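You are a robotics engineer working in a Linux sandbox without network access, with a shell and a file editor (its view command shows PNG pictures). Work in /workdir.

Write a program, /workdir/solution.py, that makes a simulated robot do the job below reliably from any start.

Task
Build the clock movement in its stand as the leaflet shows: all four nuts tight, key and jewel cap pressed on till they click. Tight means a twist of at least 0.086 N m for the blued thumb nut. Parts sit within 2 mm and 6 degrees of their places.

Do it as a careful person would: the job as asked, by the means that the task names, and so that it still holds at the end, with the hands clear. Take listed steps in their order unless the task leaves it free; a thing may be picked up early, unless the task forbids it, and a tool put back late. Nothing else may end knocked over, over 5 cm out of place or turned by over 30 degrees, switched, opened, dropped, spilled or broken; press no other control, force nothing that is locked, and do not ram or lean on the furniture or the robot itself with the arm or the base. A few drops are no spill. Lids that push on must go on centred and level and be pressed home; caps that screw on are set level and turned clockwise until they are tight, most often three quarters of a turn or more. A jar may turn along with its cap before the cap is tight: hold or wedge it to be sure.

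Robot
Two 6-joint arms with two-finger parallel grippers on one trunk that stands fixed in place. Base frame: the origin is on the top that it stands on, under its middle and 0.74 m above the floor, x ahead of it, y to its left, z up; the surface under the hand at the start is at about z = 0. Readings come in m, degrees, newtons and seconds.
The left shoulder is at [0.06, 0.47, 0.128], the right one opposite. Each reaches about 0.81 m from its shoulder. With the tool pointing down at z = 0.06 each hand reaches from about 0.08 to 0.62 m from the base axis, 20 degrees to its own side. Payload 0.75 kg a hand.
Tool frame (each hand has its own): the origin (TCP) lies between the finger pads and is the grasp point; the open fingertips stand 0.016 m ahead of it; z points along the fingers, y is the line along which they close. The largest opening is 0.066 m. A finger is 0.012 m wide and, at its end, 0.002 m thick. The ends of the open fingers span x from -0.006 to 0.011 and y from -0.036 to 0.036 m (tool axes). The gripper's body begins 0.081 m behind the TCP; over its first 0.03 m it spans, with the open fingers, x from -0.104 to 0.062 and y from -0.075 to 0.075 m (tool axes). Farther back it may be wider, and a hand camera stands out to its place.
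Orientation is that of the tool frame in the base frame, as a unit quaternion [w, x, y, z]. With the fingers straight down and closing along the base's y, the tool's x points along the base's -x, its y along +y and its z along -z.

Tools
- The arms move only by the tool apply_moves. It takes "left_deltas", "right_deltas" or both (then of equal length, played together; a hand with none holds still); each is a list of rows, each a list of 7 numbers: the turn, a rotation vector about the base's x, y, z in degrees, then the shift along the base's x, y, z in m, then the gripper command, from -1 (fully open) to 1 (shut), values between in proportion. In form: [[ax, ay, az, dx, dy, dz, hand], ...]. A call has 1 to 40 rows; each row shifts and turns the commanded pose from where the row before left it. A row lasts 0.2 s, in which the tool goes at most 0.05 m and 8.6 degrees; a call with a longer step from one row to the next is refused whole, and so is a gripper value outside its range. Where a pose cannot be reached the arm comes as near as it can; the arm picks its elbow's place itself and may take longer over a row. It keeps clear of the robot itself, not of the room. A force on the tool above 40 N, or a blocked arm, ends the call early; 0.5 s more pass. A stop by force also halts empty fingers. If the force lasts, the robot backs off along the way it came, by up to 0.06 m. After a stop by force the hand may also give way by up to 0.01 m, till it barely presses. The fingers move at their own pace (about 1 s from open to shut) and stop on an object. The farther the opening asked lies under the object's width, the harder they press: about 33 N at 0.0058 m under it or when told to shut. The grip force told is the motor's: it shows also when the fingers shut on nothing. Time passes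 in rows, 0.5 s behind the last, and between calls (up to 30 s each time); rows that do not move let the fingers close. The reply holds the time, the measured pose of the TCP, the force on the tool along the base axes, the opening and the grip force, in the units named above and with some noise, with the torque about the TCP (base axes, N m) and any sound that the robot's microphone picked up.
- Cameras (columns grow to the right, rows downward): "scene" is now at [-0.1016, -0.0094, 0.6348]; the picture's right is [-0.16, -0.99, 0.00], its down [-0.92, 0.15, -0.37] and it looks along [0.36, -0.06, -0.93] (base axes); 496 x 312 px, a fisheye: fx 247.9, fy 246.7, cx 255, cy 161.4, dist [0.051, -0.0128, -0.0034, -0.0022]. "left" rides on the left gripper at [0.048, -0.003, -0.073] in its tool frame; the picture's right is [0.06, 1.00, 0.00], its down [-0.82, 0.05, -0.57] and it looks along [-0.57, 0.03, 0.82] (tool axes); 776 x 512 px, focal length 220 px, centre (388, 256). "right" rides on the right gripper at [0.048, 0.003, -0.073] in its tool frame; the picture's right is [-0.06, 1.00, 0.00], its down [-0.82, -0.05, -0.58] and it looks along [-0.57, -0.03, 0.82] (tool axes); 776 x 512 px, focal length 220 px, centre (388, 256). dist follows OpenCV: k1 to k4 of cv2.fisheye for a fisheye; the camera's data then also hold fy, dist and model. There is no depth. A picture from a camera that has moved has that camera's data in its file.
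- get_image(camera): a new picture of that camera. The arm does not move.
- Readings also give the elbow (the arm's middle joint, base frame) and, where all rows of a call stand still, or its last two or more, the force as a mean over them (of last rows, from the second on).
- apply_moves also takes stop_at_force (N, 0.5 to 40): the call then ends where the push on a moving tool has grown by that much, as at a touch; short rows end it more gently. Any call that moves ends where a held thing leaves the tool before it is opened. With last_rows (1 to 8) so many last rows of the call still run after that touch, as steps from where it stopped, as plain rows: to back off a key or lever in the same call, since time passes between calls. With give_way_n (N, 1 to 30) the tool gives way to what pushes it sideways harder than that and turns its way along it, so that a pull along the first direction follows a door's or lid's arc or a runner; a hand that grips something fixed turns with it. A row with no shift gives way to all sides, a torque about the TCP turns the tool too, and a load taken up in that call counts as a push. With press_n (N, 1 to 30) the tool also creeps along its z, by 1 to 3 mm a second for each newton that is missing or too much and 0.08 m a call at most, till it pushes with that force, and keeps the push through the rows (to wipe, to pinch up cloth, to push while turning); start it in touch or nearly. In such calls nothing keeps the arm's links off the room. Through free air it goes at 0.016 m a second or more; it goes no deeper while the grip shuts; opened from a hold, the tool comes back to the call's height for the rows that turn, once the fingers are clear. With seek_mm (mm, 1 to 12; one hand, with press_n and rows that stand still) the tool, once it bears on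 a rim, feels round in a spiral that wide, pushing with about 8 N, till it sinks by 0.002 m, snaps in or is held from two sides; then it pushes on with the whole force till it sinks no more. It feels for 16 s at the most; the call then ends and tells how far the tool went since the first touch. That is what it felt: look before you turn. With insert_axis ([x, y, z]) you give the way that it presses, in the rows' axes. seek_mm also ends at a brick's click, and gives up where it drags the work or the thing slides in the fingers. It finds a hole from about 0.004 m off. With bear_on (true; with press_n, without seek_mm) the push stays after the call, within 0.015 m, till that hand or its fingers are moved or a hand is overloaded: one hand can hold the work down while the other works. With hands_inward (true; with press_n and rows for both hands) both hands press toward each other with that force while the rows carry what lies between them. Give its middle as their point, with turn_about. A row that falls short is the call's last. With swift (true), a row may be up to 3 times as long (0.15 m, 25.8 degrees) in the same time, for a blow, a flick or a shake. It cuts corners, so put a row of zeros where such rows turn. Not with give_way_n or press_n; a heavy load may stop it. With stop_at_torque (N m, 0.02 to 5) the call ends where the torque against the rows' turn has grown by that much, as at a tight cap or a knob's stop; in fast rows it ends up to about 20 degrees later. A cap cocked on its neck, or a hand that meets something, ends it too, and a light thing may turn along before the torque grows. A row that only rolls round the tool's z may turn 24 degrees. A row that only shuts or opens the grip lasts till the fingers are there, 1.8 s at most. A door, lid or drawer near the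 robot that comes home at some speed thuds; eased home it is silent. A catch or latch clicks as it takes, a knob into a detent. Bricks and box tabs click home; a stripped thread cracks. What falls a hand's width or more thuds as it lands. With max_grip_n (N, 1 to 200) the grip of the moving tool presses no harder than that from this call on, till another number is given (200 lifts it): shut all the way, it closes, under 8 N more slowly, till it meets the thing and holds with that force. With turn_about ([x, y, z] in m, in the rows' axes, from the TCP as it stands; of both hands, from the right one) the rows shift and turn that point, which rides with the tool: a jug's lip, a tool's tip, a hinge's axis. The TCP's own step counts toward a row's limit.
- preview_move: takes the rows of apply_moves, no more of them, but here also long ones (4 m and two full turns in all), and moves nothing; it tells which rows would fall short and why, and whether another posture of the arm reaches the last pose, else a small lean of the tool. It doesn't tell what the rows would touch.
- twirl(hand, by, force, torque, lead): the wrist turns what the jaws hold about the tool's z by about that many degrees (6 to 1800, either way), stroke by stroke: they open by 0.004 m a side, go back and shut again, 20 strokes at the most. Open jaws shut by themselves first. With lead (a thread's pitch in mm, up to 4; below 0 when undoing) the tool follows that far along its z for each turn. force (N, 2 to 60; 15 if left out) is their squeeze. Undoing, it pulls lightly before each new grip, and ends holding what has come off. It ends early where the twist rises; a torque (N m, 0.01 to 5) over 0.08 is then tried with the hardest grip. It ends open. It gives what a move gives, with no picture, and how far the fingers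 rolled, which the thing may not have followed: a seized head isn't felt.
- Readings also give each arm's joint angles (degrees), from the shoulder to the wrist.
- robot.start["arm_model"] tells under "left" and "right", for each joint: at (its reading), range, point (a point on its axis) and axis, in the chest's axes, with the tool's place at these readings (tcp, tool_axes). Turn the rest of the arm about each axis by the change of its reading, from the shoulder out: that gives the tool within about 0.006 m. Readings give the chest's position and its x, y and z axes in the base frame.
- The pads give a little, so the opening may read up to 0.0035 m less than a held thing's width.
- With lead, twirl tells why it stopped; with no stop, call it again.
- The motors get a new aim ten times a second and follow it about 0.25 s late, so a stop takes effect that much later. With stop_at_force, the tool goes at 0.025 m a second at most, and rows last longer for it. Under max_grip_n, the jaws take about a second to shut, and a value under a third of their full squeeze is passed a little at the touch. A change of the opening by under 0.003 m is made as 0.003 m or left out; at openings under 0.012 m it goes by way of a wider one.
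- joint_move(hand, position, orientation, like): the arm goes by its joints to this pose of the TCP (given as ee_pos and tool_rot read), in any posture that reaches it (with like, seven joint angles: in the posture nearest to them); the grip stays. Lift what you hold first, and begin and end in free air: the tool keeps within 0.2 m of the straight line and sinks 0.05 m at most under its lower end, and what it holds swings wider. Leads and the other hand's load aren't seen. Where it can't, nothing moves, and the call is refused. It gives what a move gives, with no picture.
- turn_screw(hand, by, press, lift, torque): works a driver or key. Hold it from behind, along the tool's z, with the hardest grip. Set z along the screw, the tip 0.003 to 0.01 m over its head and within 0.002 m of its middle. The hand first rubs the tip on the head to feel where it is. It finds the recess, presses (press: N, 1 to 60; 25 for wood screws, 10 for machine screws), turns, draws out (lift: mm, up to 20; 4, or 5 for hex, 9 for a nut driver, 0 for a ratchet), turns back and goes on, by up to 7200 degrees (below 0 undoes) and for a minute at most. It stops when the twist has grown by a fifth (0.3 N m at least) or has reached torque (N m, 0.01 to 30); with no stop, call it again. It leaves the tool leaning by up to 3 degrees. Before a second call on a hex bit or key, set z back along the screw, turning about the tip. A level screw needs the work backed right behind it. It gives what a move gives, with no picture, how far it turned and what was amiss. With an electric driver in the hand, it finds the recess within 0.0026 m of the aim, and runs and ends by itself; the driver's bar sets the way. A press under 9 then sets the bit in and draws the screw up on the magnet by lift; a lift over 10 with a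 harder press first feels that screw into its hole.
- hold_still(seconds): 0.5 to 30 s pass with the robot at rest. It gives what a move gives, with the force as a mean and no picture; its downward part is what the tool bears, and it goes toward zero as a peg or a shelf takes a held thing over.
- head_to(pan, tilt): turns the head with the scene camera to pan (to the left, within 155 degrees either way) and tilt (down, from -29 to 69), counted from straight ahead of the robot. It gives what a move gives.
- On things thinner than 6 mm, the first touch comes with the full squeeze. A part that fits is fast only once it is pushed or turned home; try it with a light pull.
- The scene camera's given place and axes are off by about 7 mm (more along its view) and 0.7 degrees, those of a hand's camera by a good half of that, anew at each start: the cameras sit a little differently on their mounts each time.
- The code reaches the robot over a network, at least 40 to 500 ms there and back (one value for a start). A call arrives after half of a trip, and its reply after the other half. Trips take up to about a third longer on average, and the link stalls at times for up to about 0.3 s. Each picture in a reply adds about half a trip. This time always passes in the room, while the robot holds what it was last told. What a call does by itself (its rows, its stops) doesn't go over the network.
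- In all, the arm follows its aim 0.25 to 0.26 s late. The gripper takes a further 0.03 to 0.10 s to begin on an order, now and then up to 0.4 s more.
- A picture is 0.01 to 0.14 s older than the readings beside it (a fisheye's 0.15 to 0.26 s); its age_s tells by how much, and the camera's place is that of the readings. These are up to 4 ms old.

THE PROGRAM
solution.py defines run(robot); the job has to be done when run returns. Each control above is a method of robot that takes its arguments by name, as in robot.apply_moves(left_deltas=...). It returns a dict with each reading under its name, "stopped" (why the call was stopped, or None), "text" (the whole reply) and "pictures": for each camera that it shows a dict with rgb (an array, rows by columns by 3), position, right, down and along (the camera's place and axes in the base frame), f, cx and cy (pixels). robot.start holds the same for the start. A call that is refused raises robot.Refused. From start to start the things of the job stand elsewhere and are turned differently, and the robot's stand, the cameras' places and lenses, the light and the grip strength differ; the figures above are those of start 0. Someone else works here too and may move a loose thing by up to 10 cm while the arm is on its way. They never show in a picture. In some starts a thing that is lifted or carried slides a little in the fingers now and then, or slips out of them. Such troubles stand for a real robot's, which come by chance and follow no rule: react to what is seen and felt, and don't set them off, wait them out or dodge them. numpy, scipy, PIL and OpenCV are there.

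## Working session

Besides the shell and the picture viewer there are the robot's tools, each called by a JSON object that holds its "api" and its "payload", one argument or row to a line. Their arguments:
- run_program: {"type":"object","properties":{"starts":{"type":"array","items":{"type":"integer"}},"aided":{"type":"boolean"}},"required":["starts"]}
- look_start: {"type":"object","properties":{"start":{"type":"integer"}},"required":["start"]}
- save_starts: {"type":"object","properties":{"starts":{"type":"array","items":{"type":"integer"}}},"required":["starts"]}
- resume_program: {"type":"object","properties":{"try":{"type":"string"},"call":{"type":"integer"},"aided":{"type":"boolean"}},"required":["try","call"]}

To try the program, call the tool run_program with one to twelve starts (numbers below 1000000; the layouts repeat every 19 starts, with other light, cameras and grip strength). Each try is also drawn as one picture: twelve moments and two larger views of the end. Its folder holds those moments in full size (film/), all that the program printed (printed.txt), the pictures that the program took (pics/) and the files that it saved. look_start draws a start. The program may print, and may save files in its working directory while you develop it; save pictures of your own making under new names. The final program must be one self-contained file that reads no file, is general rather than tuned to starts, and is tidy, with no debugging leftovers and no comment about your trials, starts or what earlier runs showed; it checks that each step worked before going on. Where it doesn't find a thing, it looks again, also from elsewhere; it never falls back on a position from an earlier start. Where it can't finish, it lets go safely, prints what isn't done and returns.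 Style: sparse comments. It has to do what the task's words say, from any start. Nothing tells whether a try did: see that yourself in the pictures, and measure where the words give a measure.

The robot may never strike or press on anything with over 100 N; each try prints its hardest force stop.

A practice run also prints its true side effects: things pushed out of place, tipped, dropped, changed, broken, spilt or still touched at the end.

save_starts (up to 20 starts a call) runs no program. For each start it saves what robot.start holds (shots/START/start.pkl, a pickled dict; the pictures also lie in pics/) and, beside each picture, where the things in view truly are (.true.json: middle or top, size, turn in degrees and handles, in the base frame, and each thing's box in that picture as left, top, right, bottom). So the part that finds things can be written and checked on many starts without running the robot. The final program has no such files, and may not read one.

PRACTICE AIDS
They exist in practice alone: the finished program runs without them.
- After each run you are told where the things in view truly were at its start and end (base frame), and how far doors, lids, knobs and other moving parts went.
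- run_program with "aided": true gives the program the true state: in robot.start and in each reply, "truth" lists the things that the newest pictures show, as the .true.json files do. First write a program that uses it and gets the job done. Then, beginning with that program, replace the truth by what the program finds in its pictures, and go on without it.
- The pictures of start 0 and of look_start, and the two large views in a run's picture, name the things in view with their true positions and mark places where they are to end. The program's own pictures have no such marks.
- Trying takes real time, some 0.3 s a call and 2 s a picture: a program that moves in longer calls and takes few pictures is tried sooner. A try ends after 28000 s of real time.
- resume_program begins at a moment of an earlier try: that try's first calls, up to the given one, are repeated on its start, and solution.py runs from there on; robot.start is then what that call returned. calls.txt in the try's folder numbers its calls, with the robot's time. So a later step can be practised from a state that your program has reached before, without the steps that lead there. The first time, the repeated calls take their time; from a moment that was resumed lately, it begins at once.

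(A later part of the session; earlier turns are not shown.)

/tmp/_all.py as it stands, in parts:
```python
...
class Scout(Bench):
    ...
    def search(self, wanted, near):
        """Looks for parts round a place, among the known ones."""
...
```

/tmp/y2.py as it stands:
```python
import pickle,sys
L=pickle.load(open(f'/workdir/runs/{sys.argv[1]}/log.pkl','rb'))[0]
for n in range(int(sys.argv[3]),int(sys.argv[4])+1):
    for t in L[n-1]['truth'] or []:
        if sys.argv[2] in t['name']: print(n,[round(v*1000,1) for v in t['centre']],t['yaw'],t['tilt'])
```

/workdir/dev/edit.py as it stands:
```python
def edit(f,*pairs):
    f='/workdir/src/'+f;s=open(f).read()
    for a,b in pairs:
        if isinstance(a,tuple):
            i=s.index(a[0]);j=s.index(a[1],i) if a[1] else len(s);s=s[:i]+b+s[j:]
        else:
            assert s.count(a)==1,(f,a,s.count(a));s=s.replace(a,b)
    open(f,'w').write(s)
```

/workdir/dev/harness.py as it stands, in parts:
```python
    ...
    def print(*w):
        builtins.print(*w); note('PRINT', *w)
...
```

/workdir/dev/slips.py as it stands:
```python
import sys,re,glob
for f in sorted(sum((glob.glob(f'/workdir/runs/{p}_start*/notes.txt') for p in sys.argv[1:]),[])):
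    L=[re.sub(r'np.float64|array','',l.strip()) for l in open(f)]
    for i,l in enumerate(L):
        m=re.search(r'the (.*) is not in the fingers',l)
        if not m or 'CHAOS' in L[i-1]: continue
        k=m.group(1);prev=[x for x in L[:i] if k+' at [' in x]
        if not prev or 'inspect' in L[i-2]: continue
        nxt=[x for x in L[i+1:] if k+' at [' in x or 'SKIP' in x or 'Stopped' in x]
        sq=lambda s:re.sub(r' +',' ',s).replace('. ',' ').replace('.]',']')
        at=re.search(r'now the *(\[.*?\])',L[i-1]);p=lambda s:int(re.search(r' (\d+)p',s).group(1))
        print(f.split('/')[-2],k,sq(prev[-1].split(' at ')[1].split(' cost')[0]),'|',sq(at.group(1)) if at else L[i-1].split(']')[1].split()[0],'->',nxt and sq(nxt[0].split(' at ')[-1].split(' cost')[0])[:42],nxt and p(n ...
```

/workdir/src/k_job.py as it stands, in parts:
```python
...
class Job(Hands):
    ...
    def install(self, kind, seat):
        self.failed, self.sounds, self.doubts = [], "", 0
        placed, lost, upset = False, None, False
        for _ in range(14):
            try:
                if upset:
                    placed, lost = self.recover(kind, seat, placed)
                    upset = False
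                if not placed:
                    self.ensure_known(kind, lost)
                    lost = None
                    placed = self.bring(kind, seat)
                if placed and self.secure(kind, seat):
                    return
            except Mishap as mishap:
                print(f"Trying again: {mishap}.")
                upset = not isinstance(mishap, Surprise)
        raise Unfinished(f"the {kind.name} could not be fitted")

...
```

```bash
cd /workdir; python dev/slips.py $(seq -f '%03g' 20 42) 2>/dev/null | grep -v 'reach ->' | grep -v -E '^0(35|38|39|40)' | cut -c1-140 | tail -40; cat dev/build.py; cat dev/chaos.py | head -50
```

```text
034_start1 ratchet wheel [453 241 5] tilt 0 left 315 10 | [450 243 37] -> [452 239 5] tilt 0 left 15 -10 6 p
034_start11 straight bridge [432 38 21] tilt 0 left 270 10 | [419 37 174] -> [388 35 12] tilt 1 left 270 0 8 p
034_start11 ratchet wheel [230 150 11] tilt 34 left 75 10 | [219 153 66] -> [234 154 13] tilt 1 left 300 0 6 p
034_start2 cross bridge [381 -43 15] tilt 17 right 270 20 | [362 -41 71] -> [380 -35 14] tilt 16 right 90 -22 13 p
034_start2 ratchet wheel [474 228 8] tilt 0 left 45 0 | [299 51 137] -> [383 42 12] tilt 19 left 45 10 134 p
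034_start3 balance wheel [259 277 14] tilt 1 left 0 20 | [291 120 197] -> [167 249 14] tilt 0 left 30 32 47 p
036_start0 pallet anchor [247 265 28] tilt 0 left 270 -22 | LAB -> [1888s 282p 746m] PRINT SKIPPED the pallet 183 p
036_start0 thumb nut [ 284 -208 16] tilt 0 right 90 20 | LAB -> [ 286 -268 15] tilt 0 right 45 10 6 p
036_start0 ratchet wheel [356 174 14] tilt 0 left 330 0 | LAB -> [ 98 350 5] tilt 178 left 60 140 8 p
036_start0 jewel cap [ 117 -293 6] tilt 0 right 75 0 | LAB -> [ 186 -237 6] tilt 91 right 180 -45 8 p
036_start1 spring barrel [143 22 10] tilt 0 left 255 10 | LAB -> [159 216 10] tilt 1 left 285 0 6 p
036_start1 medium wheel [467 186 20] tilt 0 left 330 10 | [453 162 159] -> [466 185 20] tilt 0 left 330 20 6 p
036_start1 pallet anchor [260 145 27] tilt 0 left 75 20 | LAB -> [229 297 11] tilt 114 left 210 -62 8 p
036_start13 spring barrel [ 110 -111 11] tilt 1 right 75 0 | LAB -> [ 148 -320 11] tilt 0 right 210 10 6 p
036_start13 pallet anchor [212 217 29] tilt 0 left 300 20 | LAB -> [171 211 15] tilt 89 left 150 -35 145 p
036_start13 pallet anchor [171 211 15] tilt 89 left 150 -35 | [145 203 59] -> [171 207 13] tilt 86 right 345 -35 61 p
036_start13 cross bridge [ 362 -102 23] tilt 0 right 90 10 | [ 381 -101 92] -> [378 -87 23] tilt 0 right 90 0 6 p
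036_start13 balance wheel [398 125 5] tilt 0 left 330 20 | LAB -> [143 107 6] tilt 0 right 30 20 6 p
036_start16 spring barrel [478 179 12] tilt 0 left 300 10 | LAB -> [265 110 24] tilt 16 right 165 10 8 p
036_start16 pallet anchor [476 94 21] tilt 1 left 120 -35 | LAB -> [228 136 15] tilt 59 left 180 42 8 p
036_start5 medium wheel [376 175 27] tilt 1 left 315 20 | LAB -> [204 442 14] tilt 57 left 210 -70 8 p
036_start5 pallet anchor [466 265 18] tilt 1 left 270 32 | LAB -> [152 232 19] tilt 180 left 225 130 8 p
036_start5 straight bridge [438 8 19] tilt 0 left 270 10 | LAB -> [117 48 3] tilt 0 right 90 10 6 p
036_start5 winding key [475 190 3] tilt 91 left 90 -80 | LAB -> [138 5 6] tilt 90 left 90 -62 6 p
036_start8 large wheel [102 49 17] tilt 132 left 15 100 | LAB -> [253 235 16] tilt 133 left 180 -90 8 p
036_start8 pallet anchor [156 110 20] tilt 0 right 270 20 | LAB -> [ 133 -232 10] tilt 73 right 15 -45 129 p
036_start8 straight bridge [452 -76 22] tilt 0 right 270 10 | LAB -> [ 196 -370 4] tilt 0 right 90 20 12 p
036_start8 straight bridge [ 196 -370 4] tilt 0 right 90 20 | [ 195 -356 34] -> [ 195 -337 4] tilt 0 right 90 0 6 p
036_start8 winding key [422 127 14] tilt 98 left 90 -55 | LAB -> [111 347 6] tilt 90 left 90 -100 14 p
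037_start98 pallet anchor [135 -13 3] tilt 88 left 210 -62 | [133 20 25] -> [134 -21 4] tilt 89 right 210 -62 8 p
037_start98 balance wheel [258 277 16] tilt 1 left 0 20 | STOPPED -> [270 223 23] tilt 28 left 345 32 8 p
037_start98 balance wheel [270 223 23] tilt 28 left 345 32 | [266 228 69] -> [273 221 22] tilt 25 left 180 -22 8 p
037_start98 balance wheel [273 221 22] tilt 25 left 180 -22 | [273 214 135] -> [277 225 26] tilt 41 left 165 -35 8 p
037_start98 balance wheel [277 225 26] tilt 41 left 165 -35 | [272 217 161] -> [264 234 29] tilt 63 left 0 42 64 p
037_start98 balance wheel [264 234 29] tilt 63 left 0 42 | [262 244 82] -> [263 238 30] tilt 66 left 180 -10 13 p
041_start117 balance wheel [260 271 14] tilt 0 left 45 32 | [289 -62 92] -> [] [] p
041_start119 escape wheel [104 287 9] tilt 79 left 345 80 | [104 284 33] -> [104 287 10] tilt 79 left 180 -110 8 p
041_start126 pallet anchor [297 168 28] tilt 1 left 300 32 | [303 169 177] -> [322 158 11] tilt 88 left 210 -55 8 p
041_start126 pallet anchor [323 160 12] tilt 88 left 210 -62 | [331 130 181] -> [311 170 14] tilt 90 left 210 -55 8 p
042_start128 winding key [160 362 6] tilt 90 left 270 55 | [157 365 37] -> [159 362 6] tilt 90 left 270 55 8 p
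import glob,sys,ast,re
src='\n\n'.join(open(f).read() for f in sorted(glob.glob('/workdir/src/*.py')))
mode=sys.argv[1]
if mode=='final':
    lines=src.split('\n');drop=set()
    for n in ast.walk(ast.parse(src)):
        if isinstance(n,ast.Expr) and isinstance(n.value,ast.Call) and getattr(n.value.func,'id','')=='note': drop|=set(range(n.lineno-1,n.end_lineno))
        if isinstance(n,ast.FunctionDef) and n.name=='note': drop|=set(range(n.lineno-1,n.end_lineno+2))
    src='\n'.join(l for i,l in enumerate(lines) if i not in drop)
else:
    h=open('/workdir/dev/harness.py').read()
    src+=h.replace('    #EXTRA\n',open(f'/workdir/dev/{mode}.py').read() if mode!='dev' else '')
compile(src,'solution.py','exec');open('/workdir/solution.py','w').write(src);print(mode,src.count('\n'),'lines')
    import os
    key = int(os.getcwd().split('start')[-1]); rng = np.random.default_rng(key)
    victims = [k for i, k in enumerate(ORDER) if (i + key) % 3 == 0]
    pick, install = Hands.pick, Job.install
    def pick2(s, part, plan):
        hold = pick(s, part, plan)
        if part.kind in victims:
            victims.remove(part.kind); a = hold.arm
            a.go(a.raised(a.tool, rng.uniform(90, 150)))
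            a.line(shifted(a.tool, unit((s.plate[:3, 3] - a.tool[:3, 3]) * [1, 1, 0]) * rng.uniform(0, 30)))
            note('CHAOS drop', part.kind.name, hold.where[:3, 3].round())
            a.set_opening(min(a.width + 8, 66)); a.set_opening(0); hold.check()
        return hold
    def install2(s, kind, seat):
        try: install(s, kind, seat)
        except Unfinished as e:
            print('SKIPPED', e); s.withdraw(); s.hold = None
    Hands.pick, Job.install = pick2, install2
```

```bash
cd /workdir; python - <<'E'
import re,glob,numpy as np
for f in sorted(glob.glob('runs/04[12]_*/notes.txt')):
    out=[];cur=[]
    for l in open(f):
        if ' twists ' in l:
            v=np.array(re.search(r'\[([^\]]*)\]',l.split('twists')[1])[1].split(),float);cur.append(f"{np.convolve(v,[.5,.5]).max():.2f}")
        elif re.search(r'(nut|balance wheel) at',l) and cur: out.append('/'.join(cur));cur=[]
    print(f[5:17],out)
E
ls runs/042_start128; grep -o -i -h -E 'heard[^,]*|crack[a-z]*|thud[a-z]*' runs/04[12]_*/calls.txt | sort | uniq -c | head; head -3 runs/042_start128/calls.txt; cat runs/042_start128/printed.txt | tail -3
```

```text
041_start117 ['0.17', '0.20', '0.18', '0.17']
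041_start119 ['0.20', '0.18', '0.19', '0.17/0.18']
041_start122 ['0.18', '0.15/0.16', '0.18', '0.17/0.17']
041_start124 ['0.18', '0.10/0.17/0.20', '0.20', '0.18']
041_start125 ['0.19', '0.22', '0.23', '0.21']
041_start126 ['0.18', '0.17/0.15', '0.02/0.16/0.04/0.18', '0.21']
042_start128 ['0.19', '0.18', '0.18', '0.23']
042_start129 ['0.19', '0.20', '0.18', '0.08/0.12/0.20']
042_start131 ['0.19', '0.18', '0.20', '0.17/0.15']
042_start132 ['0.18', '0.19', '0.27', '0.20']
042_start135 ['0.19', '0.18', '0.22', '0.20']
042_start137 ['0.10/0.04/0.20', '0.20', '0.20', '0.21']
calls.txt
film
film.png
log.pkl
moves.pkl
notes.txt
pics
printed.txt
solution.py
state.pkl
1 4.0 s apply_moves
2 5.0 s apply_moves
3 5.1 s get_image
Trying again: the winding key is not in the fingers.
The movement is built.
real 2238 s 262 pics
```

```bash
cd /workdir/dev; python - <<'E'
from edit import edit
edit('k_job.py',("for _ in range(14):\n            try:","for _ in range(22):\n            try:"))
E
cd ..; python dev/build.py dev; cp -r src /tmp/src_1005
```

```text
dev 2619 lines
```

{"api": "run_program", "payload": {
  "starts": [133,134,139,140,142,149],
  "aided": true
}}

```text
start 133: the program ran to its end; ended at 1952 s after 1161 calls; force stops 0; side effects: none; picture: runs/043_start133/film.png
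truly, at the start (base frame, m): spring barrel middle [0.487, 0.16, 0.01], turned 86.0 degrees; large clock wheel middle [0.081, 0.137, 0.019], turned 92.0 degrees; medium clock wheel middle [0.212, 0.08, 0.019], turned -45.0 degrees; small clock wheel middle [0.243, 0.143, 0.027], turned -128.0 degrees; escape wheel middle [0.115, 0.019, 0.019], turned -104.0 degrees; pallet anchor middle [0.247, 0.266, 0.027], turned -11.0 degrees; brass pillar middle [0.362, -0.071, 0.019], turned 58.0 degrees; brass pillar middle [0.385, -0.147, 0.019], turned -130.0 degrees; brass pillar middle [0.215, -0.227, 0.019], turned -177.0 degrees; straight bridge middle [0.454, 0.028, 0.02], turned -92.0 degrees; cross bridge middle [0.451, -0.069, 0.021], turned -92.0 degrees; ratchet wheel middle [0.361, 0.172, 0.012], turned 174.0 degrees; balance wheel middle [0.473, 0.326, 0.005], turned 71.0 degrees; blued thumb nut middle [0.286, -0.208, 0.014], turned 103.0 degrees; blued thumb nut middle [0.287, -0.268, 0.014], turned 71.0 degrees; blued thumb nut middle [0.323, -0.23, 0.014], turned 120.0 degrees
truly, at the end (base frame, m): spring barrel middle [0.29, 0.05, 0.034], turned -170.0 degrees; large clock wheel middle [0.29, 0.022, 0.043], turned 111.0 degrees; medium clock wheel middle [0.29, -0.002, 0.043], turned -33.0 degrees; small clock wheel middle [0.289, -0.024, 0.043], turned -127.0 degrees; escape wheel middle [0.29, -0.043, 0.043], turned -151.0 degrees; brass pillar middle [0.362, -0.071, 0.019], turned 58.0 degrees; brass pillar middle [0.385, -0.147, 0.019], turned -130.0 degrees; brass pillar middle [0.165, -0.141, 0.019], turned -171.0 degrees; brass pillar middle [0.215, -0.227, 0.019], turned -177.0 degrees; straight bridge middle [0.454, 0.028, 0.02], turned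 -92.0 degrees; cross bridge middle [0.451, -0.069, 0.021], turned -92.0 degrees; ratchet wheel middle [0.361, 0.172, 0.012], turned 174.0 degrees; balance wheel middle [0.473, 0.326, 0.005], turned 71.0 degrees; blued thumb nut middle [0.109, -0.221, 0.006], turned -142.0 degrees; blued thumb nut middle [0.286, -0.208, 0.014], turned 103.0 degrees; blued thumb nut middle [0.287, -0.268, 0.014], turned 71.0 degrees
Trying again: the pallet anchor is not on its pin.
Stopped: the pallet anchor was not found. Not done: pallet anchor, pillar, pillar, pillar, pillar, cross bridge, straight bridge, thumb nut, thumb nut, thumb nut, thumb nut, balance wheel, ratchet wheel, jewel cap, winding key.
real 1466 s 303 pics

start 134: the program ran to its end; ended at 3127 s after 1975 calls; force stops 0; side effects: none; picture: runs/043_start134/film.png
truly, at the start (base frame, m): spring barrel middle [0.143, 0.023, 0.01], turned 80.0 degrees; large clock wheel middle [0.182, 0.303, 0.019], turned -154.0 degrees; medium clock wheel middle [0.467, 0.187, 0.019], turned 81.0 degrees; small clock wheel middle [0.124, 0.166, 0.019], turned -41.0 degrees; escape wheel middle [0.375, -0.016, 0.019], turned 2.0 degrees; pallet anchor middle [0.258, 0.151, 0.027], turned -67.0 degrees; brass pillar middle [0.335, -0.251, 0.027], turned 65.0 degrees; brass pillar middle [0.232, -0.23, 0.019], turned -151.0 degrees; brass pillar middle [0.467, -0.221, 0.019], turned -11.0 degrees; straight bridge middle [0.464, 0.035, 0.02], turned -88.0 degrees; cross bridge middle [0.468, -0.062, 0.021], turned -88.0 degrees; ratchet wheel middle [0.459, 0.252, 0.004], turned -62.0 degrees; balance wheel middle [0.448, 0.369, 0.005], turned 115.0 degrees; blued thumb nut middle [0.366, 0.03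, 0.006], turned -45.0 degrees; blued thumb nut middle [0.353, -0.17, 0.014], turned -145.0 degrees; blued thumb nut middle [0.074, -0.257, 0.006], turned -56.0 degrees
truly, at the end (base frame, m): spring barrel middle [0.29, 0.05, 0.034], turned 110.0 degrees; large clock wheel middle [0.29, 0.022, 0.043], turned -171.0 degrees; medium clock wheel middle [0.29, -0.003, 0.043], turned 52.0 degrees; small clock wheel middle [0.29, -0.024, 0.043], turned -33.0 degrees; escape wheel middle [0.29, -0.043, 0.043], turned 47.0 degrees; pallet anchor middle [0.29, -0.058, 0.043], turned -92.0 degrees; brass pillar middle [0.323, -0.014, 0.043], turned 82.0 degrees; brass pillar middle [0.257, -0.014, 0.043], turned -146.0 degrees; brass pillar middle [0.323, 0.05, 0.043], turned -26.0 degrees; straight bridge middle [0.29, 0.05, 0.064], turned -90.0 degrees; cross bridge middle [0.29, -0.021, 0.064], turned -90.0 degrees; ratchet wheel middle [0.29, 0.05, 0.071], turned -56.0 degrees; balance wheel middle [0.29, -0.062, 0.071], turned 16.0 degrees; blued thumb nut middle [0.323, 0.05, 0.072], turned 27.0 degrees; blued thumb nut middle [0.257, 0.05, 0.072], turned 171.0 degrees; blued thumb nut middle [0.257, -0.014, 0.072], turned -124.0 degrees
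Trying again: the spring barrel is not in the fingers.
The movement is built.
real 2209 s 208 pics

start 139: the program ran to its end; ended at 2966 s after 1938 calls; force stops 0; side effects: none; picture: runs/043_start139/film.png
truly, at the start (base frame, m): spring barrel middle [0.13, 0.078, 0.01], turned 97.0 degrees; large clock wheel middle [0.189, 0.347, 0.019], turned -147.0 degrees; medium clock wheel middle [0.385, 0.195, 0.027], turned 103.0 degrees; small clock wheel middle [0.192, 0.188, 0.019], turned -75.0 degrees; escape wheel middle [0.437, 0.308, 0.019], turned -173.0 degrees; pallet anchor middle [0.451, 0.102, 0.019], turned 8.0 degrees; brass pillar middle [0.516, -0.23, 0.019], turned -1.0 degrees; brass pillar middle [0.317, -0.135, 0.019], turned -55.0 degrees; brass pillar middle [0.404, -0.3, 0.019], turned 13.0 degrees; straight bridge middle [0.447, 0.036, 0.02], turned -95.0 degrees; cross bridge middle [0.438, -0.061, 0.021], turned -95.0 degrees; ratchet wheel middle [0.358, 0.011, 0.004], turned -97.0 degrees; balance wheel middle [0.477, 0.18, 0.005], turned 83.0 degrees; blued thumb nut middle [0.477, -0.168, 0.006], turned -55.0 degrees; blued thumb nut middle [0.23, -0.293, 0.014], turned -10.0 degrees; blued thumb nut middle [0.437, -0.211, 0.006], turned 112.0 degrees
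truly, at the end (base frame, m): spring barrel middle [0.29, 0.05, 0.034], turned 97.0 degrees; large clock wheel middle [0.29, 0.022, 0.043], turned 136.0 degrees; medium clock wheel middle [0.29, -0.002, 0.043], turned 92.0 degrees; small clock wheel middle [0.29, -0.024, 0.043], turned -79.0 degrees; escape wheel middle [0.29, -0.043, 0.043], turned 141.0 degrees; pallet anchor middle [0.29, -0.058, 0.043], turned -89.0 degrees; brass pillar middle [0.257, -0.013, 0.043], turned 102.0 degrees; brass pillar middle [0.323, -0.013, 0.043], turned -55.0 degrees; straight bridge middle [0.29, 0.05, 0.064], turned -90.0 degrees; cross bridge middle [0.29, -0.02, 0.064], turned -90.0 degrees; ratchet wheel middle [0.29, 0.05, 0.071], turned 48.0 degrees; balance wheel middle [0.29, -0.062, 0.071], turned 83.0 degrees; blued thumb nut middle [0.257, 0.05, 0.072], turned -58.0 degrees; blued thumb nut middle [0.323, -0.013, 0.072], turned -18.0 degrees; blued thumb nut middle [0.323, 0.05, 0.072], turned 43.0 degrees; blued thumb nut middle [0.257, -0.013, 0.072], turned 58.0 degrees
The movement is built.
real 2008 s 206 pics

start 140: the program ran to its end; ended at 2476 s after 1782 calls; force stops 0; side effects: none; picture: runs/043_start140/film.png
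truly, at the start (base frame, m): spring barrel middle [0.256, 0.256, 0.01], turned 57.0 degrees; large clock wheel middle [0.401, 0.186, 0.027], turned -6.0 degrees; medium clock wheel middle [0.186, -0.161, 0.019], turned -106.0 degrees; small clock wheel middle [0.456, 0.025, 0.019], turned -145.0 degrees; escape wheel middle [0.175, -0.022, 0.019], turned -163.0 degrees; pallet anchor middle [0.383, 0.261, 0.019], turned -36.0 degrees; brass pillar middle [0.374, -0.273, 0.019], turned 3.0 degrees; straight bridge middle [0.423, -0.074, 0.02], turned -98.0 degrees; cross bridge middle [0.41, -0.169, 0.021], turned -98.0 degrees; ratchet wheel middle [0.327, 0.034, 0.012], turned -9.0 degrees; balance wheel middle [0.131, 0.101, 0.005], turned 3.0 degrees; blued thumb nut middle [0.41, -0.355, 0.006], turned 129.0 degrees; blued thumb nut middle [0.408, -0.315, 0.006], turned -4.0 degrees; blued thumb nut middle [0.226, -0.452, 0.006], turned -19.0 degrees; winding key middle [0.241, 0.056, 0.013], turned -151.0 degrees; jewel cap middle [0.334, 0.004, 0.004], turned -82.0 degrees
truly, at the end (base frame, m): spring barrel middle [0.29, -0.05, 0.034], turned 100.0 degrees; large clock wheel middle [0.29, -0.078, 0.043], turned -54.0 degrees; pallet anchor middle [0.29, -0.158, 0.043], turned -92.0 degrees; brass pillar middle [0.323, -0.114, 0.043], turned 172.0 degrees; brass pillar middle [0.257, -0.05, 0.043], turned -72.0 degrees; brass pillar middle [0.257, -0.113, 0.043], turned 39.0 degrees; straight bridge middle [0.29, -0.05, 0.064], turned -90.0 degrees; cross bridge middle [0.29, -0.12, 0.064], turned -91.0 degrees; ratchet wheel middle [0.29, -0.05, 0.071], turned -34.0 degrees; balance wheel middle [0.29, -0.162, 0.071], turned -26.0 degrees; blued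 thumb nut middle [0.257, -0.05, 0.072], turned 134.0 degrees; blued thumb nut middle [0.323, -0.05, 0.072], turned -22.0 degrees; blued thumb nut middle [0.323, -0.113, 0.072], turned 4.0 degrees; winding key middle [0.29, -0.05, 0.091], turned 88.0 degrees; jewel cap middle [0.29, -0.162, 0.081], turned -112.0 degrees; empty steel case middle [0.264, 0.338, 0.02], turned -60.0 degrees
The movement is built.
real 1742 s 201 pics

start 142: the program ran to its end; ended at 3660 s after 1914 calls; force stops 0; side effects: none; picture: runs/043_start142/film.png
truly, at the start (base frame, m): spring barrel middle [0.105, -0.025, 0.01], turned 119.0 degrees; large clock wheel middle [0.413, 0.103, 0.019], turned -91.0 degrees; medium clock wheel middle [0.069, 0.066, 0.019], turned 76.0 degrees; small clock wheel middle [0.279, 0.267, 0.019], turned -2.0 degrees; escape wheel middle [0.21, 0.262, 0.019], turned 122.0 degrees; brass pillar middle [0.233, -0.275, 0.027], turned 69.0 degrees; brass pillar middle [0.367, -0.287, 0.019], turned 39.0 degrees; brass pillar middle [0.454, -0.129, 0.019], turned -146.0 degrees; brass pillar middle [0.311, -0.416, 0.019], turned 93.0 degrees; straight bridge middle [0.366, -0.062, 0.02], turned -91.0 degrees; cross bridge middle [0.364, -0.159, 0.021], turned -91.0 degrees; ratchet wheel middle [0.305, 0.084, 0.012], turned -144.0 degrees; balance wheel middle [0.195, 0.089, 0.013], turned 19.0 degrees; blued thumb nut middle [0.364, -0.328, 0.006], turned -84.0 degrees; blued thumb nut middle [0.197, -0.248, 0.014], turned 6.0 degrees; blued thumb nut middle [0.29, -0.26, 0.006], turned 22.0 degrees
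truly, at the end (base frame, m): spring barrel middle [0.24, -0.05, 0.034], turned -29.0 degrees; large clock wheel middle [0.239, -0.078, 0.043], turned -135.0 degrees; medium clock wheel middle [0.24, -0.103, 0.043], turned 3.0 degrees; small clock wheel middle [0.239, -0.125, 0.043], turned -20.0 degrees; escape wheel middle [0.239, -0.144, 0.043], turned 116.0 degrees; pallet anchor middle [0.239, -0.158, 0.043], turned -87.0 degrees; brass pillar middle [0.207, -0.114, 0.043], turned 82.0 degrees; brass pillar middle [0.207, -0.051, 0.043], turned 77.0 degrees; brass pillar middle [0.272, -0.114, 0.043], turned -135.0 degrees; cross bridge middle [0.239, -0.121, 0.064], turned -90.0 degrees; ratchet wheel middle [0.24, -0.05, 0.071], turned 76.0 degrees; balance wheel middle [0.239, -0.163, 0.071], turned 7.0 degrees; blued thumb nut middle [0.273, -0.114, 0.072], turned -3.0 degrees; blued thumb nut middle [0.207, -0.05, 0.072], turned 9.0 degrees; blued thumb nut middle [0.207, -0.114, 0.072], turned -47.0 degrees; winding key middle [0.24, -0.05, 0.091], turned -89.0 degrees
Trying again: the escape wheel is not where it was.
Trying again: the escape wheel is not where it was.
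The movement is built.
real 2448 s 227 pics

start 149: the program ran to its end; ended at 5001 s after 2696 calls; force stops 0; side effects: none; picture: runs/043_start149/film.png
truly, at the start (base frame, m): spring barrel middle [0.48, 0.173, 0.01], turned -80.0 degrees; large clock wheel middle [0.345, 0.052, 0.027], turned 155.0 degrees; medium clock wheel middle [0.153, 0.266, 0.019], turned -140.0 degrees; small clock wheel middle [0.104, 0.002, 0.019], turned 142.0 degrees; escape wheel middle [0.166, -0.17, 0.019], turned 19.0 degrees; pallet anchor middle [0.473, 0.085, 0.019], turned 53.0 degrees; brass pillar middle [0.375, -0.241, 0.019], turned 157.0 degrees; brass pillar middle [0.337, -0.384, 0.027], turned -47.0 degrees; brass pillar middle [0.48, -0.308, 0.019], turned -94.0 degrees; straight bridge middle [0.423, -0.059, 0.02], turned -98.0 degrees; cross bridge middle [0.409, -0.155, 0.021], turned -98.0 degrees; ratchet wheel middle [0.174, -0.082, 0.004], turned -52.0 degrees; balance wheel middle [0.483, 0.031, 0.005], turned 110.0 degrees; blued thumb nut middle [0.375, -0.28, 0.006], turned 58.0 degrees; blued thumb nut middle [0.37, -0.451, 0.006], turned -80.0 degrees; blued thumb nut middle [0.464, -0.277, 0.006], turned 176.0 degrees
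truly, at the end (base frame, m): spring barrel middle [0.29, -0.05, 0.034], turned -109.0 degrees; large clock wheel middle [0.29, -0.078, 0.043], turned 173.0 degrees; medium clock wheel middle [0.29, -0.103, 0.043], turned -129.0 degrees; small clock wheel middle [0.29, -0.124, 0.043], turned 70.0 degrees; pallet anchor middle [0.29, -0.158, 0.043], turned -91.0 degrees; brass pillar middle [0.258, -0.05, 0.043], turned 155.0 degrees; brass pillar middle [0.323, -0.113, 0.043], turned -175.0 degrees; brass pillar middle [0.257, -0.113, 0.043], turned -53.0 degrees; straight bridge middle [0.29, -0.05, 0.064], turned 90.0 degrees; cross bridge middle [0.29, -0.12, 0.064], turned -90.0 degrees; ratchet wheel middle [0.29, -0.05, 0.071], turned -39.0 degrees; balance wheel middle [0.29, -0.162, 0.071], turned 156.0 degrees; blued thumb nut middle [0.257, -0.05, 0.072], turned 62.0 degrees; blued thumb nut middle [0.257, -0.113, 0.072], turned -69.0 degrees; blued thumb nut middle [0.323, -0.05, 0.072], turned 162.0 degrees; blued thumb nut middle [0.323, -0.113, 0.072], turned 120.0 degrees
Trying again: the pallet anchor is not on its pin.
Trying again: the pallet anchor is not in the fingers.
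Trying again: the pallet anchor is not where it was.
Trying again: the cross bridge was caught on a peg.
Trying again: the straight bridge was caught on a peg.
Trying again: the straight bridge was caught on a peg.
Trying again: the thumb nut is not where it was.
The movement is built.
real 3450 s 384 pics
```

```bash
cd /workdir; awk '/pallet anchor at/{p=1} p' runs/043_start133/notes.txt | cut -c1-170 | head -48; python /tmp/y2.py 043_start133 pallet 88 130 | awk '{k=$2$3$4$5$6} k!=p{print} {p=k}'; echo; awk '/pallet anchor at/{p=1} p' runs/043_start149/notes.txt | cut -c1-170 | head -40;  python /tmp/y2.py 043_start149 pallet 88 130 | awk '{k=$2$3$4$5$6} k!=p{print} {p=k}'
```

```text
[608s 101p 381m] pallet anchor at [247. 265.  27.] tilt 0 left 270 -22 cost 5.1 direct
[611s 102p 384m]    sight 0.62 [-0.   0.  -0.2 -0.8 -0.8  0.5]
[613s 103p 386m]    sight 0.67 [-0.  -0.   0.8 -0.1  0.3  0.8]
[614s 103p 391m]    reach [ 0.   0.1 -0.4 -0.  -0.7 -0.5] 0.0
[616s 104p 394m]    raised 0
[617s 104p 394m]    follow 0 0.61 [-0.4  0.1 -0.5] [ 0.1  0.1 -0.1] [0.61 0.61 0.6  0.61 0.61 0.62 0.61 0.61]
[620s 105p 396m]    follow 1 0.29 [ 33.3 -10.1 -60. ] [-0.3 -0.2 -0.1] [0.19 0.23 0.24 0.24 0.23 0.24 0.23 0.23 0.2 ]
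[629s 106p 409m]    follow 1 0.62 [-38.5   0.1  63.2] [-0.2  0.2 -0.1] [0.69 0.73 0.73 0.71 0.71 0.7  0.74 0.73 0.71]
[634s 106p 417m]    peck -2.9 [-0.1  0.1  0.   0.6  0.8  0. ] 6.7
[635s 106p 418m]    peck -2.7 [-0.2  0.1 -0.   0.4  0.8  0. ] 6.0
[636s 106p 419m]    peck -1.8 [ 0.  -0.1 -0.3 -1.1  0.1 -0. ] 3.6
[636s 106p 420m]    peck 0.4 [ 0.  -0.2 -0.2 -1.   0.1 -0. ] 4.4
[637s 106p 421m]    peck 2.9 [-0.2 -0.3 -0.3 -0.7 -0.5 -0. ] 3.2
[637s 106p 422m]    peck 3.6 [-0.2  0.1 -0.4 -1.6 -1.4  0. ] 2.4
[637s 106p 422m]    lower [-1.6  1.7 54.1] 2.4 [  3.1 -13.4   1.5]
[638s 106p 423m]    lower [-1.7  1.1 45.9] 2.8 [  3.  -15.1   1.9]
[639s 106p 424m]    lower [-1.3  1.1 41.1] 3.6 [  2.4 -10.3   2.6]
[640s 106p 425m]    lower [-1.5  2.  35.2] 4.0 [ 1.2 -9.   3. ]
[642s 106p 426m]    lower [-2.1  2.7 29.3] 3.6 [ 2.3 -7.9  2.7]
[643s 106p 427m]    lower [-2.4  4.4 25.7] 5.4 [ 1.2 -2.6  4.4]
[645s 106p 428m]    lower [-1.8  5.3 20.6] 6.8 [ 1.6 -4.3  5.8]
[647s 106p 429m]    lower [-1.   6.1 16.4] 7.0 [ 1.6 -2.4  6.1]
[649s 106p 430m]    lower [-1.3  6.3  8.8] 6.8 [ 1.9 -2.4  5.9]
[651s 106p 431m]    lower [-1.2  6.5  3. ] 7.4 [ 1.5 -2.3  6.5]
[652s 106p 432m]    lower [-0.9  7.   2.2] 10.4 [ 1.  -2.9  9.5]
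[658s 107p 438m]    inspect 0.17 0.65 [  0.1  -1.  -17.1  -0.2   0.   11.5] [0.17 0.17 0.17 0.17 0.17 0.16]
[663s 108p 442m]    inspect 0.26 0.72 [  0.2   0.1 -15.2   0.   -0.1  13.5] [0.26 0.26 0.23 0.23 0.22 0.21]
[667s 109p 444m]    inspect 0.29 0.72 [ -0.4  -0.3 -37.5  -0.   -0.1  17.3] [0.29 0.29 0.29 0.26 0.25 0.24]
[671s 110p 446m]    inspect 0.29 0.69 [ 0.4 -0.2  9.3 -0.1  0.  14.6] [0.29 0.28 0.27 0.2  0.19 0.18]
[671s 110p 446m] PRINT Trying again: the pallet anchor is not on its pin.
[676s 112p 452m]    inspect 0.41 0.07 [ 0.1 -0.  -0.8 -0.  -0.  15.8] [0.47 0.46 0.24 0.23 0.2  0.16]
[679s 113p 454m]    inspect 0.25 0.71 [  0.8  -0.3 -14.9   0.    0.   12.4] [0.25 0.25 0.24 0.23 0.22 0.21]
[682s 114p 456m]    inspect 0.29 0.71 [  0.1   0.1 -39.6  -0.1  -0.1  17.6] [0.29 0.29 0.27 0.27 0.25 0.24]
[687s 115p 458m]    inspect 0.3 0.69 [ 0.7 -0.1 11.3 -0.1 -0.1 16.1] [0.3  0.29 0.29 0.23 0.19 0.18]
[715s 127p 484m] identify 17 0 [] -> []
[733s 133p 497m] identify 12 0 [] -> []
[750s 139p 510m] identify 8 0 [] -> []
[986s 185p 604m] identify 37 11 [('jewel cap', array([ 134., -272.,    6.]), 0, np.float64(0.48)), ('cross bridge', array([447., -61.,  22.]), 0, np.float64(0.43)), ('win
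[1004s 188p 611m] identify 31 0 [] -> []
[1065s 196p 629m] identify 31 0 [('jewel cap', array([ 134., -272.,    6.]), 0, np.float64(0.35))] -> [('jewel cap', array([ 134., -272.,    3.]), 5, np.float64(0.45))]
[1205s 239p 717m] identify 33 13 [('winding key', array([232., 342.,   6.]), 87, np.float64(0.4))] -> [('winding key', array([231., 341.,   6.]), 87, np.float64(0.47))]
[1231s 245p 730m] identify 26 0 [] -> []
[1251s 250p 741m] identify 24 0 [] -> []
[1404s 291p 825m] identify 33 12 [('cross bridge', array([447., -61.,  22.]), 0, np.float64(0.48))] -> [('winding key', array([232., 341.,   7.]), 89, np.float64(0.63)), 
[1432s 297p 840m] identify 27 0 [] -> []
[1450s 303p 853m] identify 25 0 [] -> []
[1462s 303p 853m] PRINT Stopped: the pallet anchor was not found. Not done: pallet anchor, pillar, pillar, pillar, pillar, cross bridge, straight bridge, thumb nut, thumb
[1462s 303p 853m] Traceback (most recent call last):
96 [247.0, 266.0, 27.0] -11.0 0
104 [246.0, 268.0, 46.0] -11.0 1
105 [290.0, -60.0, 121.0] -91.0 2
106 [290.0, -66.0, 102.0] -155.0 11
107 [295.0, -54.0, 43.0] -86.0 8

[632s 93p 378m] pallet anchor at [478.  96.  19.] tilt 1 left 120 -35 cost 8.9 direct
[640s 94p 381m]    sight 0.68 [ 0.  -0.   0.1 -0.7  0.1  0.6]
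[641s 95p 383m]    sight 0.65 [ 0.  -0.   0.5  0.  -0.1  0.8]
[644s 95p 388m]    reach [-0.2 -0.   0.1  0.7  0.3  0.6] -0.5
[649s 96p 392m]    follow 0 0.72 [ 0.6  0.9 -5.2] [0.2 0.3 0.2] [0.72 0.73 0.72 0.73 0.74 0.72 0.72 0.71 0.69]
[660s 97p 395m]    follow 0 0.59 [0.1 0.2 0.3] [-0.1 -0.   0. ] [0.59 0.62 0.6  0.6  0.62 0.6  0.59 0.57 0.52]
[664s 98p 397m]    follow 0.045 0.7 [0.2 6.2 0.7] [ 0.2 -0.  -0.1] [0.62 0.7  0.7  0.7  0.68 0.71 0.69 0.68 0.66]
[672s 99p 404m]    follow 0 0.65 [ 0.  -0.2  0.3] [-0.1  0.   0.1] [0.65 0.65 0.65 0.65 0.67 0.66 0.65 0.65]
[674s 99p 406m]    peck 13.3 [-0.6 -0.5 -0.2  0.2 -0.5 -0.1] 0.5
[674s 99p 406m]    lower [-0.9 -0.7 29.4] 0.5 [ 3.5 -7.2 -2. ]
[675s 99p 407m]    lower [-1.   0.8 23.6] -0.8 [ 4.  -6.1 -3.4]
[677s 99p 408m]    lower [-0.8  2.6 16.8] 5.4 [ 12.8 -28.9   2.9]
[679s 99p 409m]    lower [-0.2  2.9 16.7] 4.4 [  6.8 -17.    1.9]
[681s 99p 410m]    lower [ 1.4  3.8 16.3] 9.0 [ 10.1 -21.6   6.4]
[687s 100p 415m]    inspect 0.18 0.66 [  0.6  -0.2 -79.4  -0.   -0.    7.7] [0.18 0.17 0.17 0.17 0.17 0.16]
[694s 101p 420m]    inspect 0.2 0.73 [ 0.2 -0.3 84.2 -0.  -0.1 16.3] [0.2  0.2  0.18 0.15 0.15 0.14]
[698s 102p 422m]    inspect 0.2 0.69 [   0.1   -0.5 -111.5   -0.     0.1   10.2] [0.2  0.2  0.19 0.18 0.17 0.16]
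[704s 103p 424m]    inspect 0.18 0.72 [ -0.8  -0.9 -78.9  -0.    0.2   7.1] [0.18 0.18 0.16 0.15 0.14 0.13]
[704s 103p 424m] PRINT Trying again: the pallet anchor is not on its pin.
[710s 105p 430m]    inspect 0.07 0.1 [ 0.3 -0.1 10.9 -0.  -0.   3.7] [0.07 0.07 0.01 0.   0.   0.  ]
[712s 106p 432m]    inspect 0.2 0.71 [-0.2 -0.5 74.6 -0.1 -0.1 16.7] [0.2  0.19 0.16 0.16 0.16 0.16]
[716s 107p 434m]    inspect 0.2 0.72 [  -0.2    0.9 -105.7    0.    -0.1   16.1] [0.2  0.18 0.16 0.15 0.14 0.13]
[721s 108p 436m]    inspect 0.2 0.71 [ 0.2 -0.2 36.2 -0.  -0.1 13.3] [0.2  0.2  0.19 0.19 0.17 0.17]
[779s 116p 452m] identify 10 0 [('pallet anchor', array([ 285., -250.,   15.]), 86, np.float64(0.33))] -> [('pallet anchor', array([ 286., -252.,   13.]), 89, np.float64(
[785s 116p 452m] pallet anchor at [ 286. -252.   13.] tilt 89 right 330 55 cost 13.3 direct
[794s 117p 454m]    sight 0.38 [-1.   0.7 -1.2  1.5 -1.1  0.2]
[796s 118p 456m]    sight 0.37 [-0.   0.6 -0.3  0.2  0.1  1.7]
[802s 118p 467m]    reach [ 0.  -0.3 -0.3  0.4  0.6 -0.3] -0.4
[803s 118p 468m] PRINT Trying again: the pallet anchor is not in the fingers.
[874s 126p 487m] identify 11 0 [('pallet anchor', array([ 283., -258.,   12.]), 91, np.float64(0.28))] -> [('pallet anchor', array([ 283., -259.,   14.]), 89, np.float64(
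[880s 126p 487m] pallet anchor at [ 283. -259.   14.] tilt 89 right 330 70 cost 6.0 ('RELAY', array([ 161., -161.,   24.]), 0)
[889s 127p 489m]    sight 0.42 [ 0.3 -1.  -0.3  1.3 -1.   0.7]
[891s 128p 491m]    sight 0.41 [-0.7 -1.5  0.4  0.1 -0.4  0.6]
[895s 128p 498m]    reach [ 0.   0.  -0.1  0.2  0.4  0.1] -1.8
[899s 129p 502m]    raised 0
[899s 129p 502m]    follow 0 0.41 [ 0.   0.2 -0.1] [-0.   0.   0.1] [0.41 0.41 0.41 0.42 0.12 0.43 0.42 0.4  0.4 ]
[905s 130p 504m]    follow 0.068 0.53 [ 0.5  5.8 -0.4] [-0.8  0.  -0.2] [0.47 0.48 0.49 0.44 0.15 0.52 0.53 0.51 0.51]
[912s 130p 514m]    lower [0.2 0.1 8.8] -0.2 [ 0.8 -3.9  4.4]
[912s 130p 515m]    lower [ 0.3 -0.4  5.5] -0.1 [ 0.7 -5.   4.5]
[913s 130p 516m]    lower [ 0.2 -0.5  2.7] 0.8 [ 0.7 -4.2  5.4]
92 [473.0, 85.0, 19.0] 53.0 0
96 [475.0, 83.0, 70.0] 60.0 1
97 [291.0, -78.0, 146.0] -28.0 1
98 [284.0, -160.0, 127.0] -28.0 2
99 [286.0, -158.0, 109.0] -27.0 7
100 [282.0, -256.0, 16.0] 121.0 90
119 [279.0, -263.0, 16.0] 133.0 90
129 [282.0, -263.0, 42.0] 134.0 90
130 [158.0, -164.0, 98.0] 53.0 1
```

```bash
cd /workdir; ls; wc -l src/*.py; ls runs 2>/dev/null | tail -5
```

```text
dev
pics
runs
shots
show.py
solution.py
src
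start0
v
   104 src/a_geom.py
   297 src/b_vision.py
   190 src/c_arm.py
   166 src/d_shapes.py
   129 src/e_calib.py
   201 src/f_plan.py
   194 src/g_map.py
   210 src/g_recog.py
   184 src/h_bench.py
    87 src/i_scout.py
   449 src/j_hand.py
   342 src/k_job.py
  2553 total
043_start134
043_start139
043_start140
043_start142
043_start149
```

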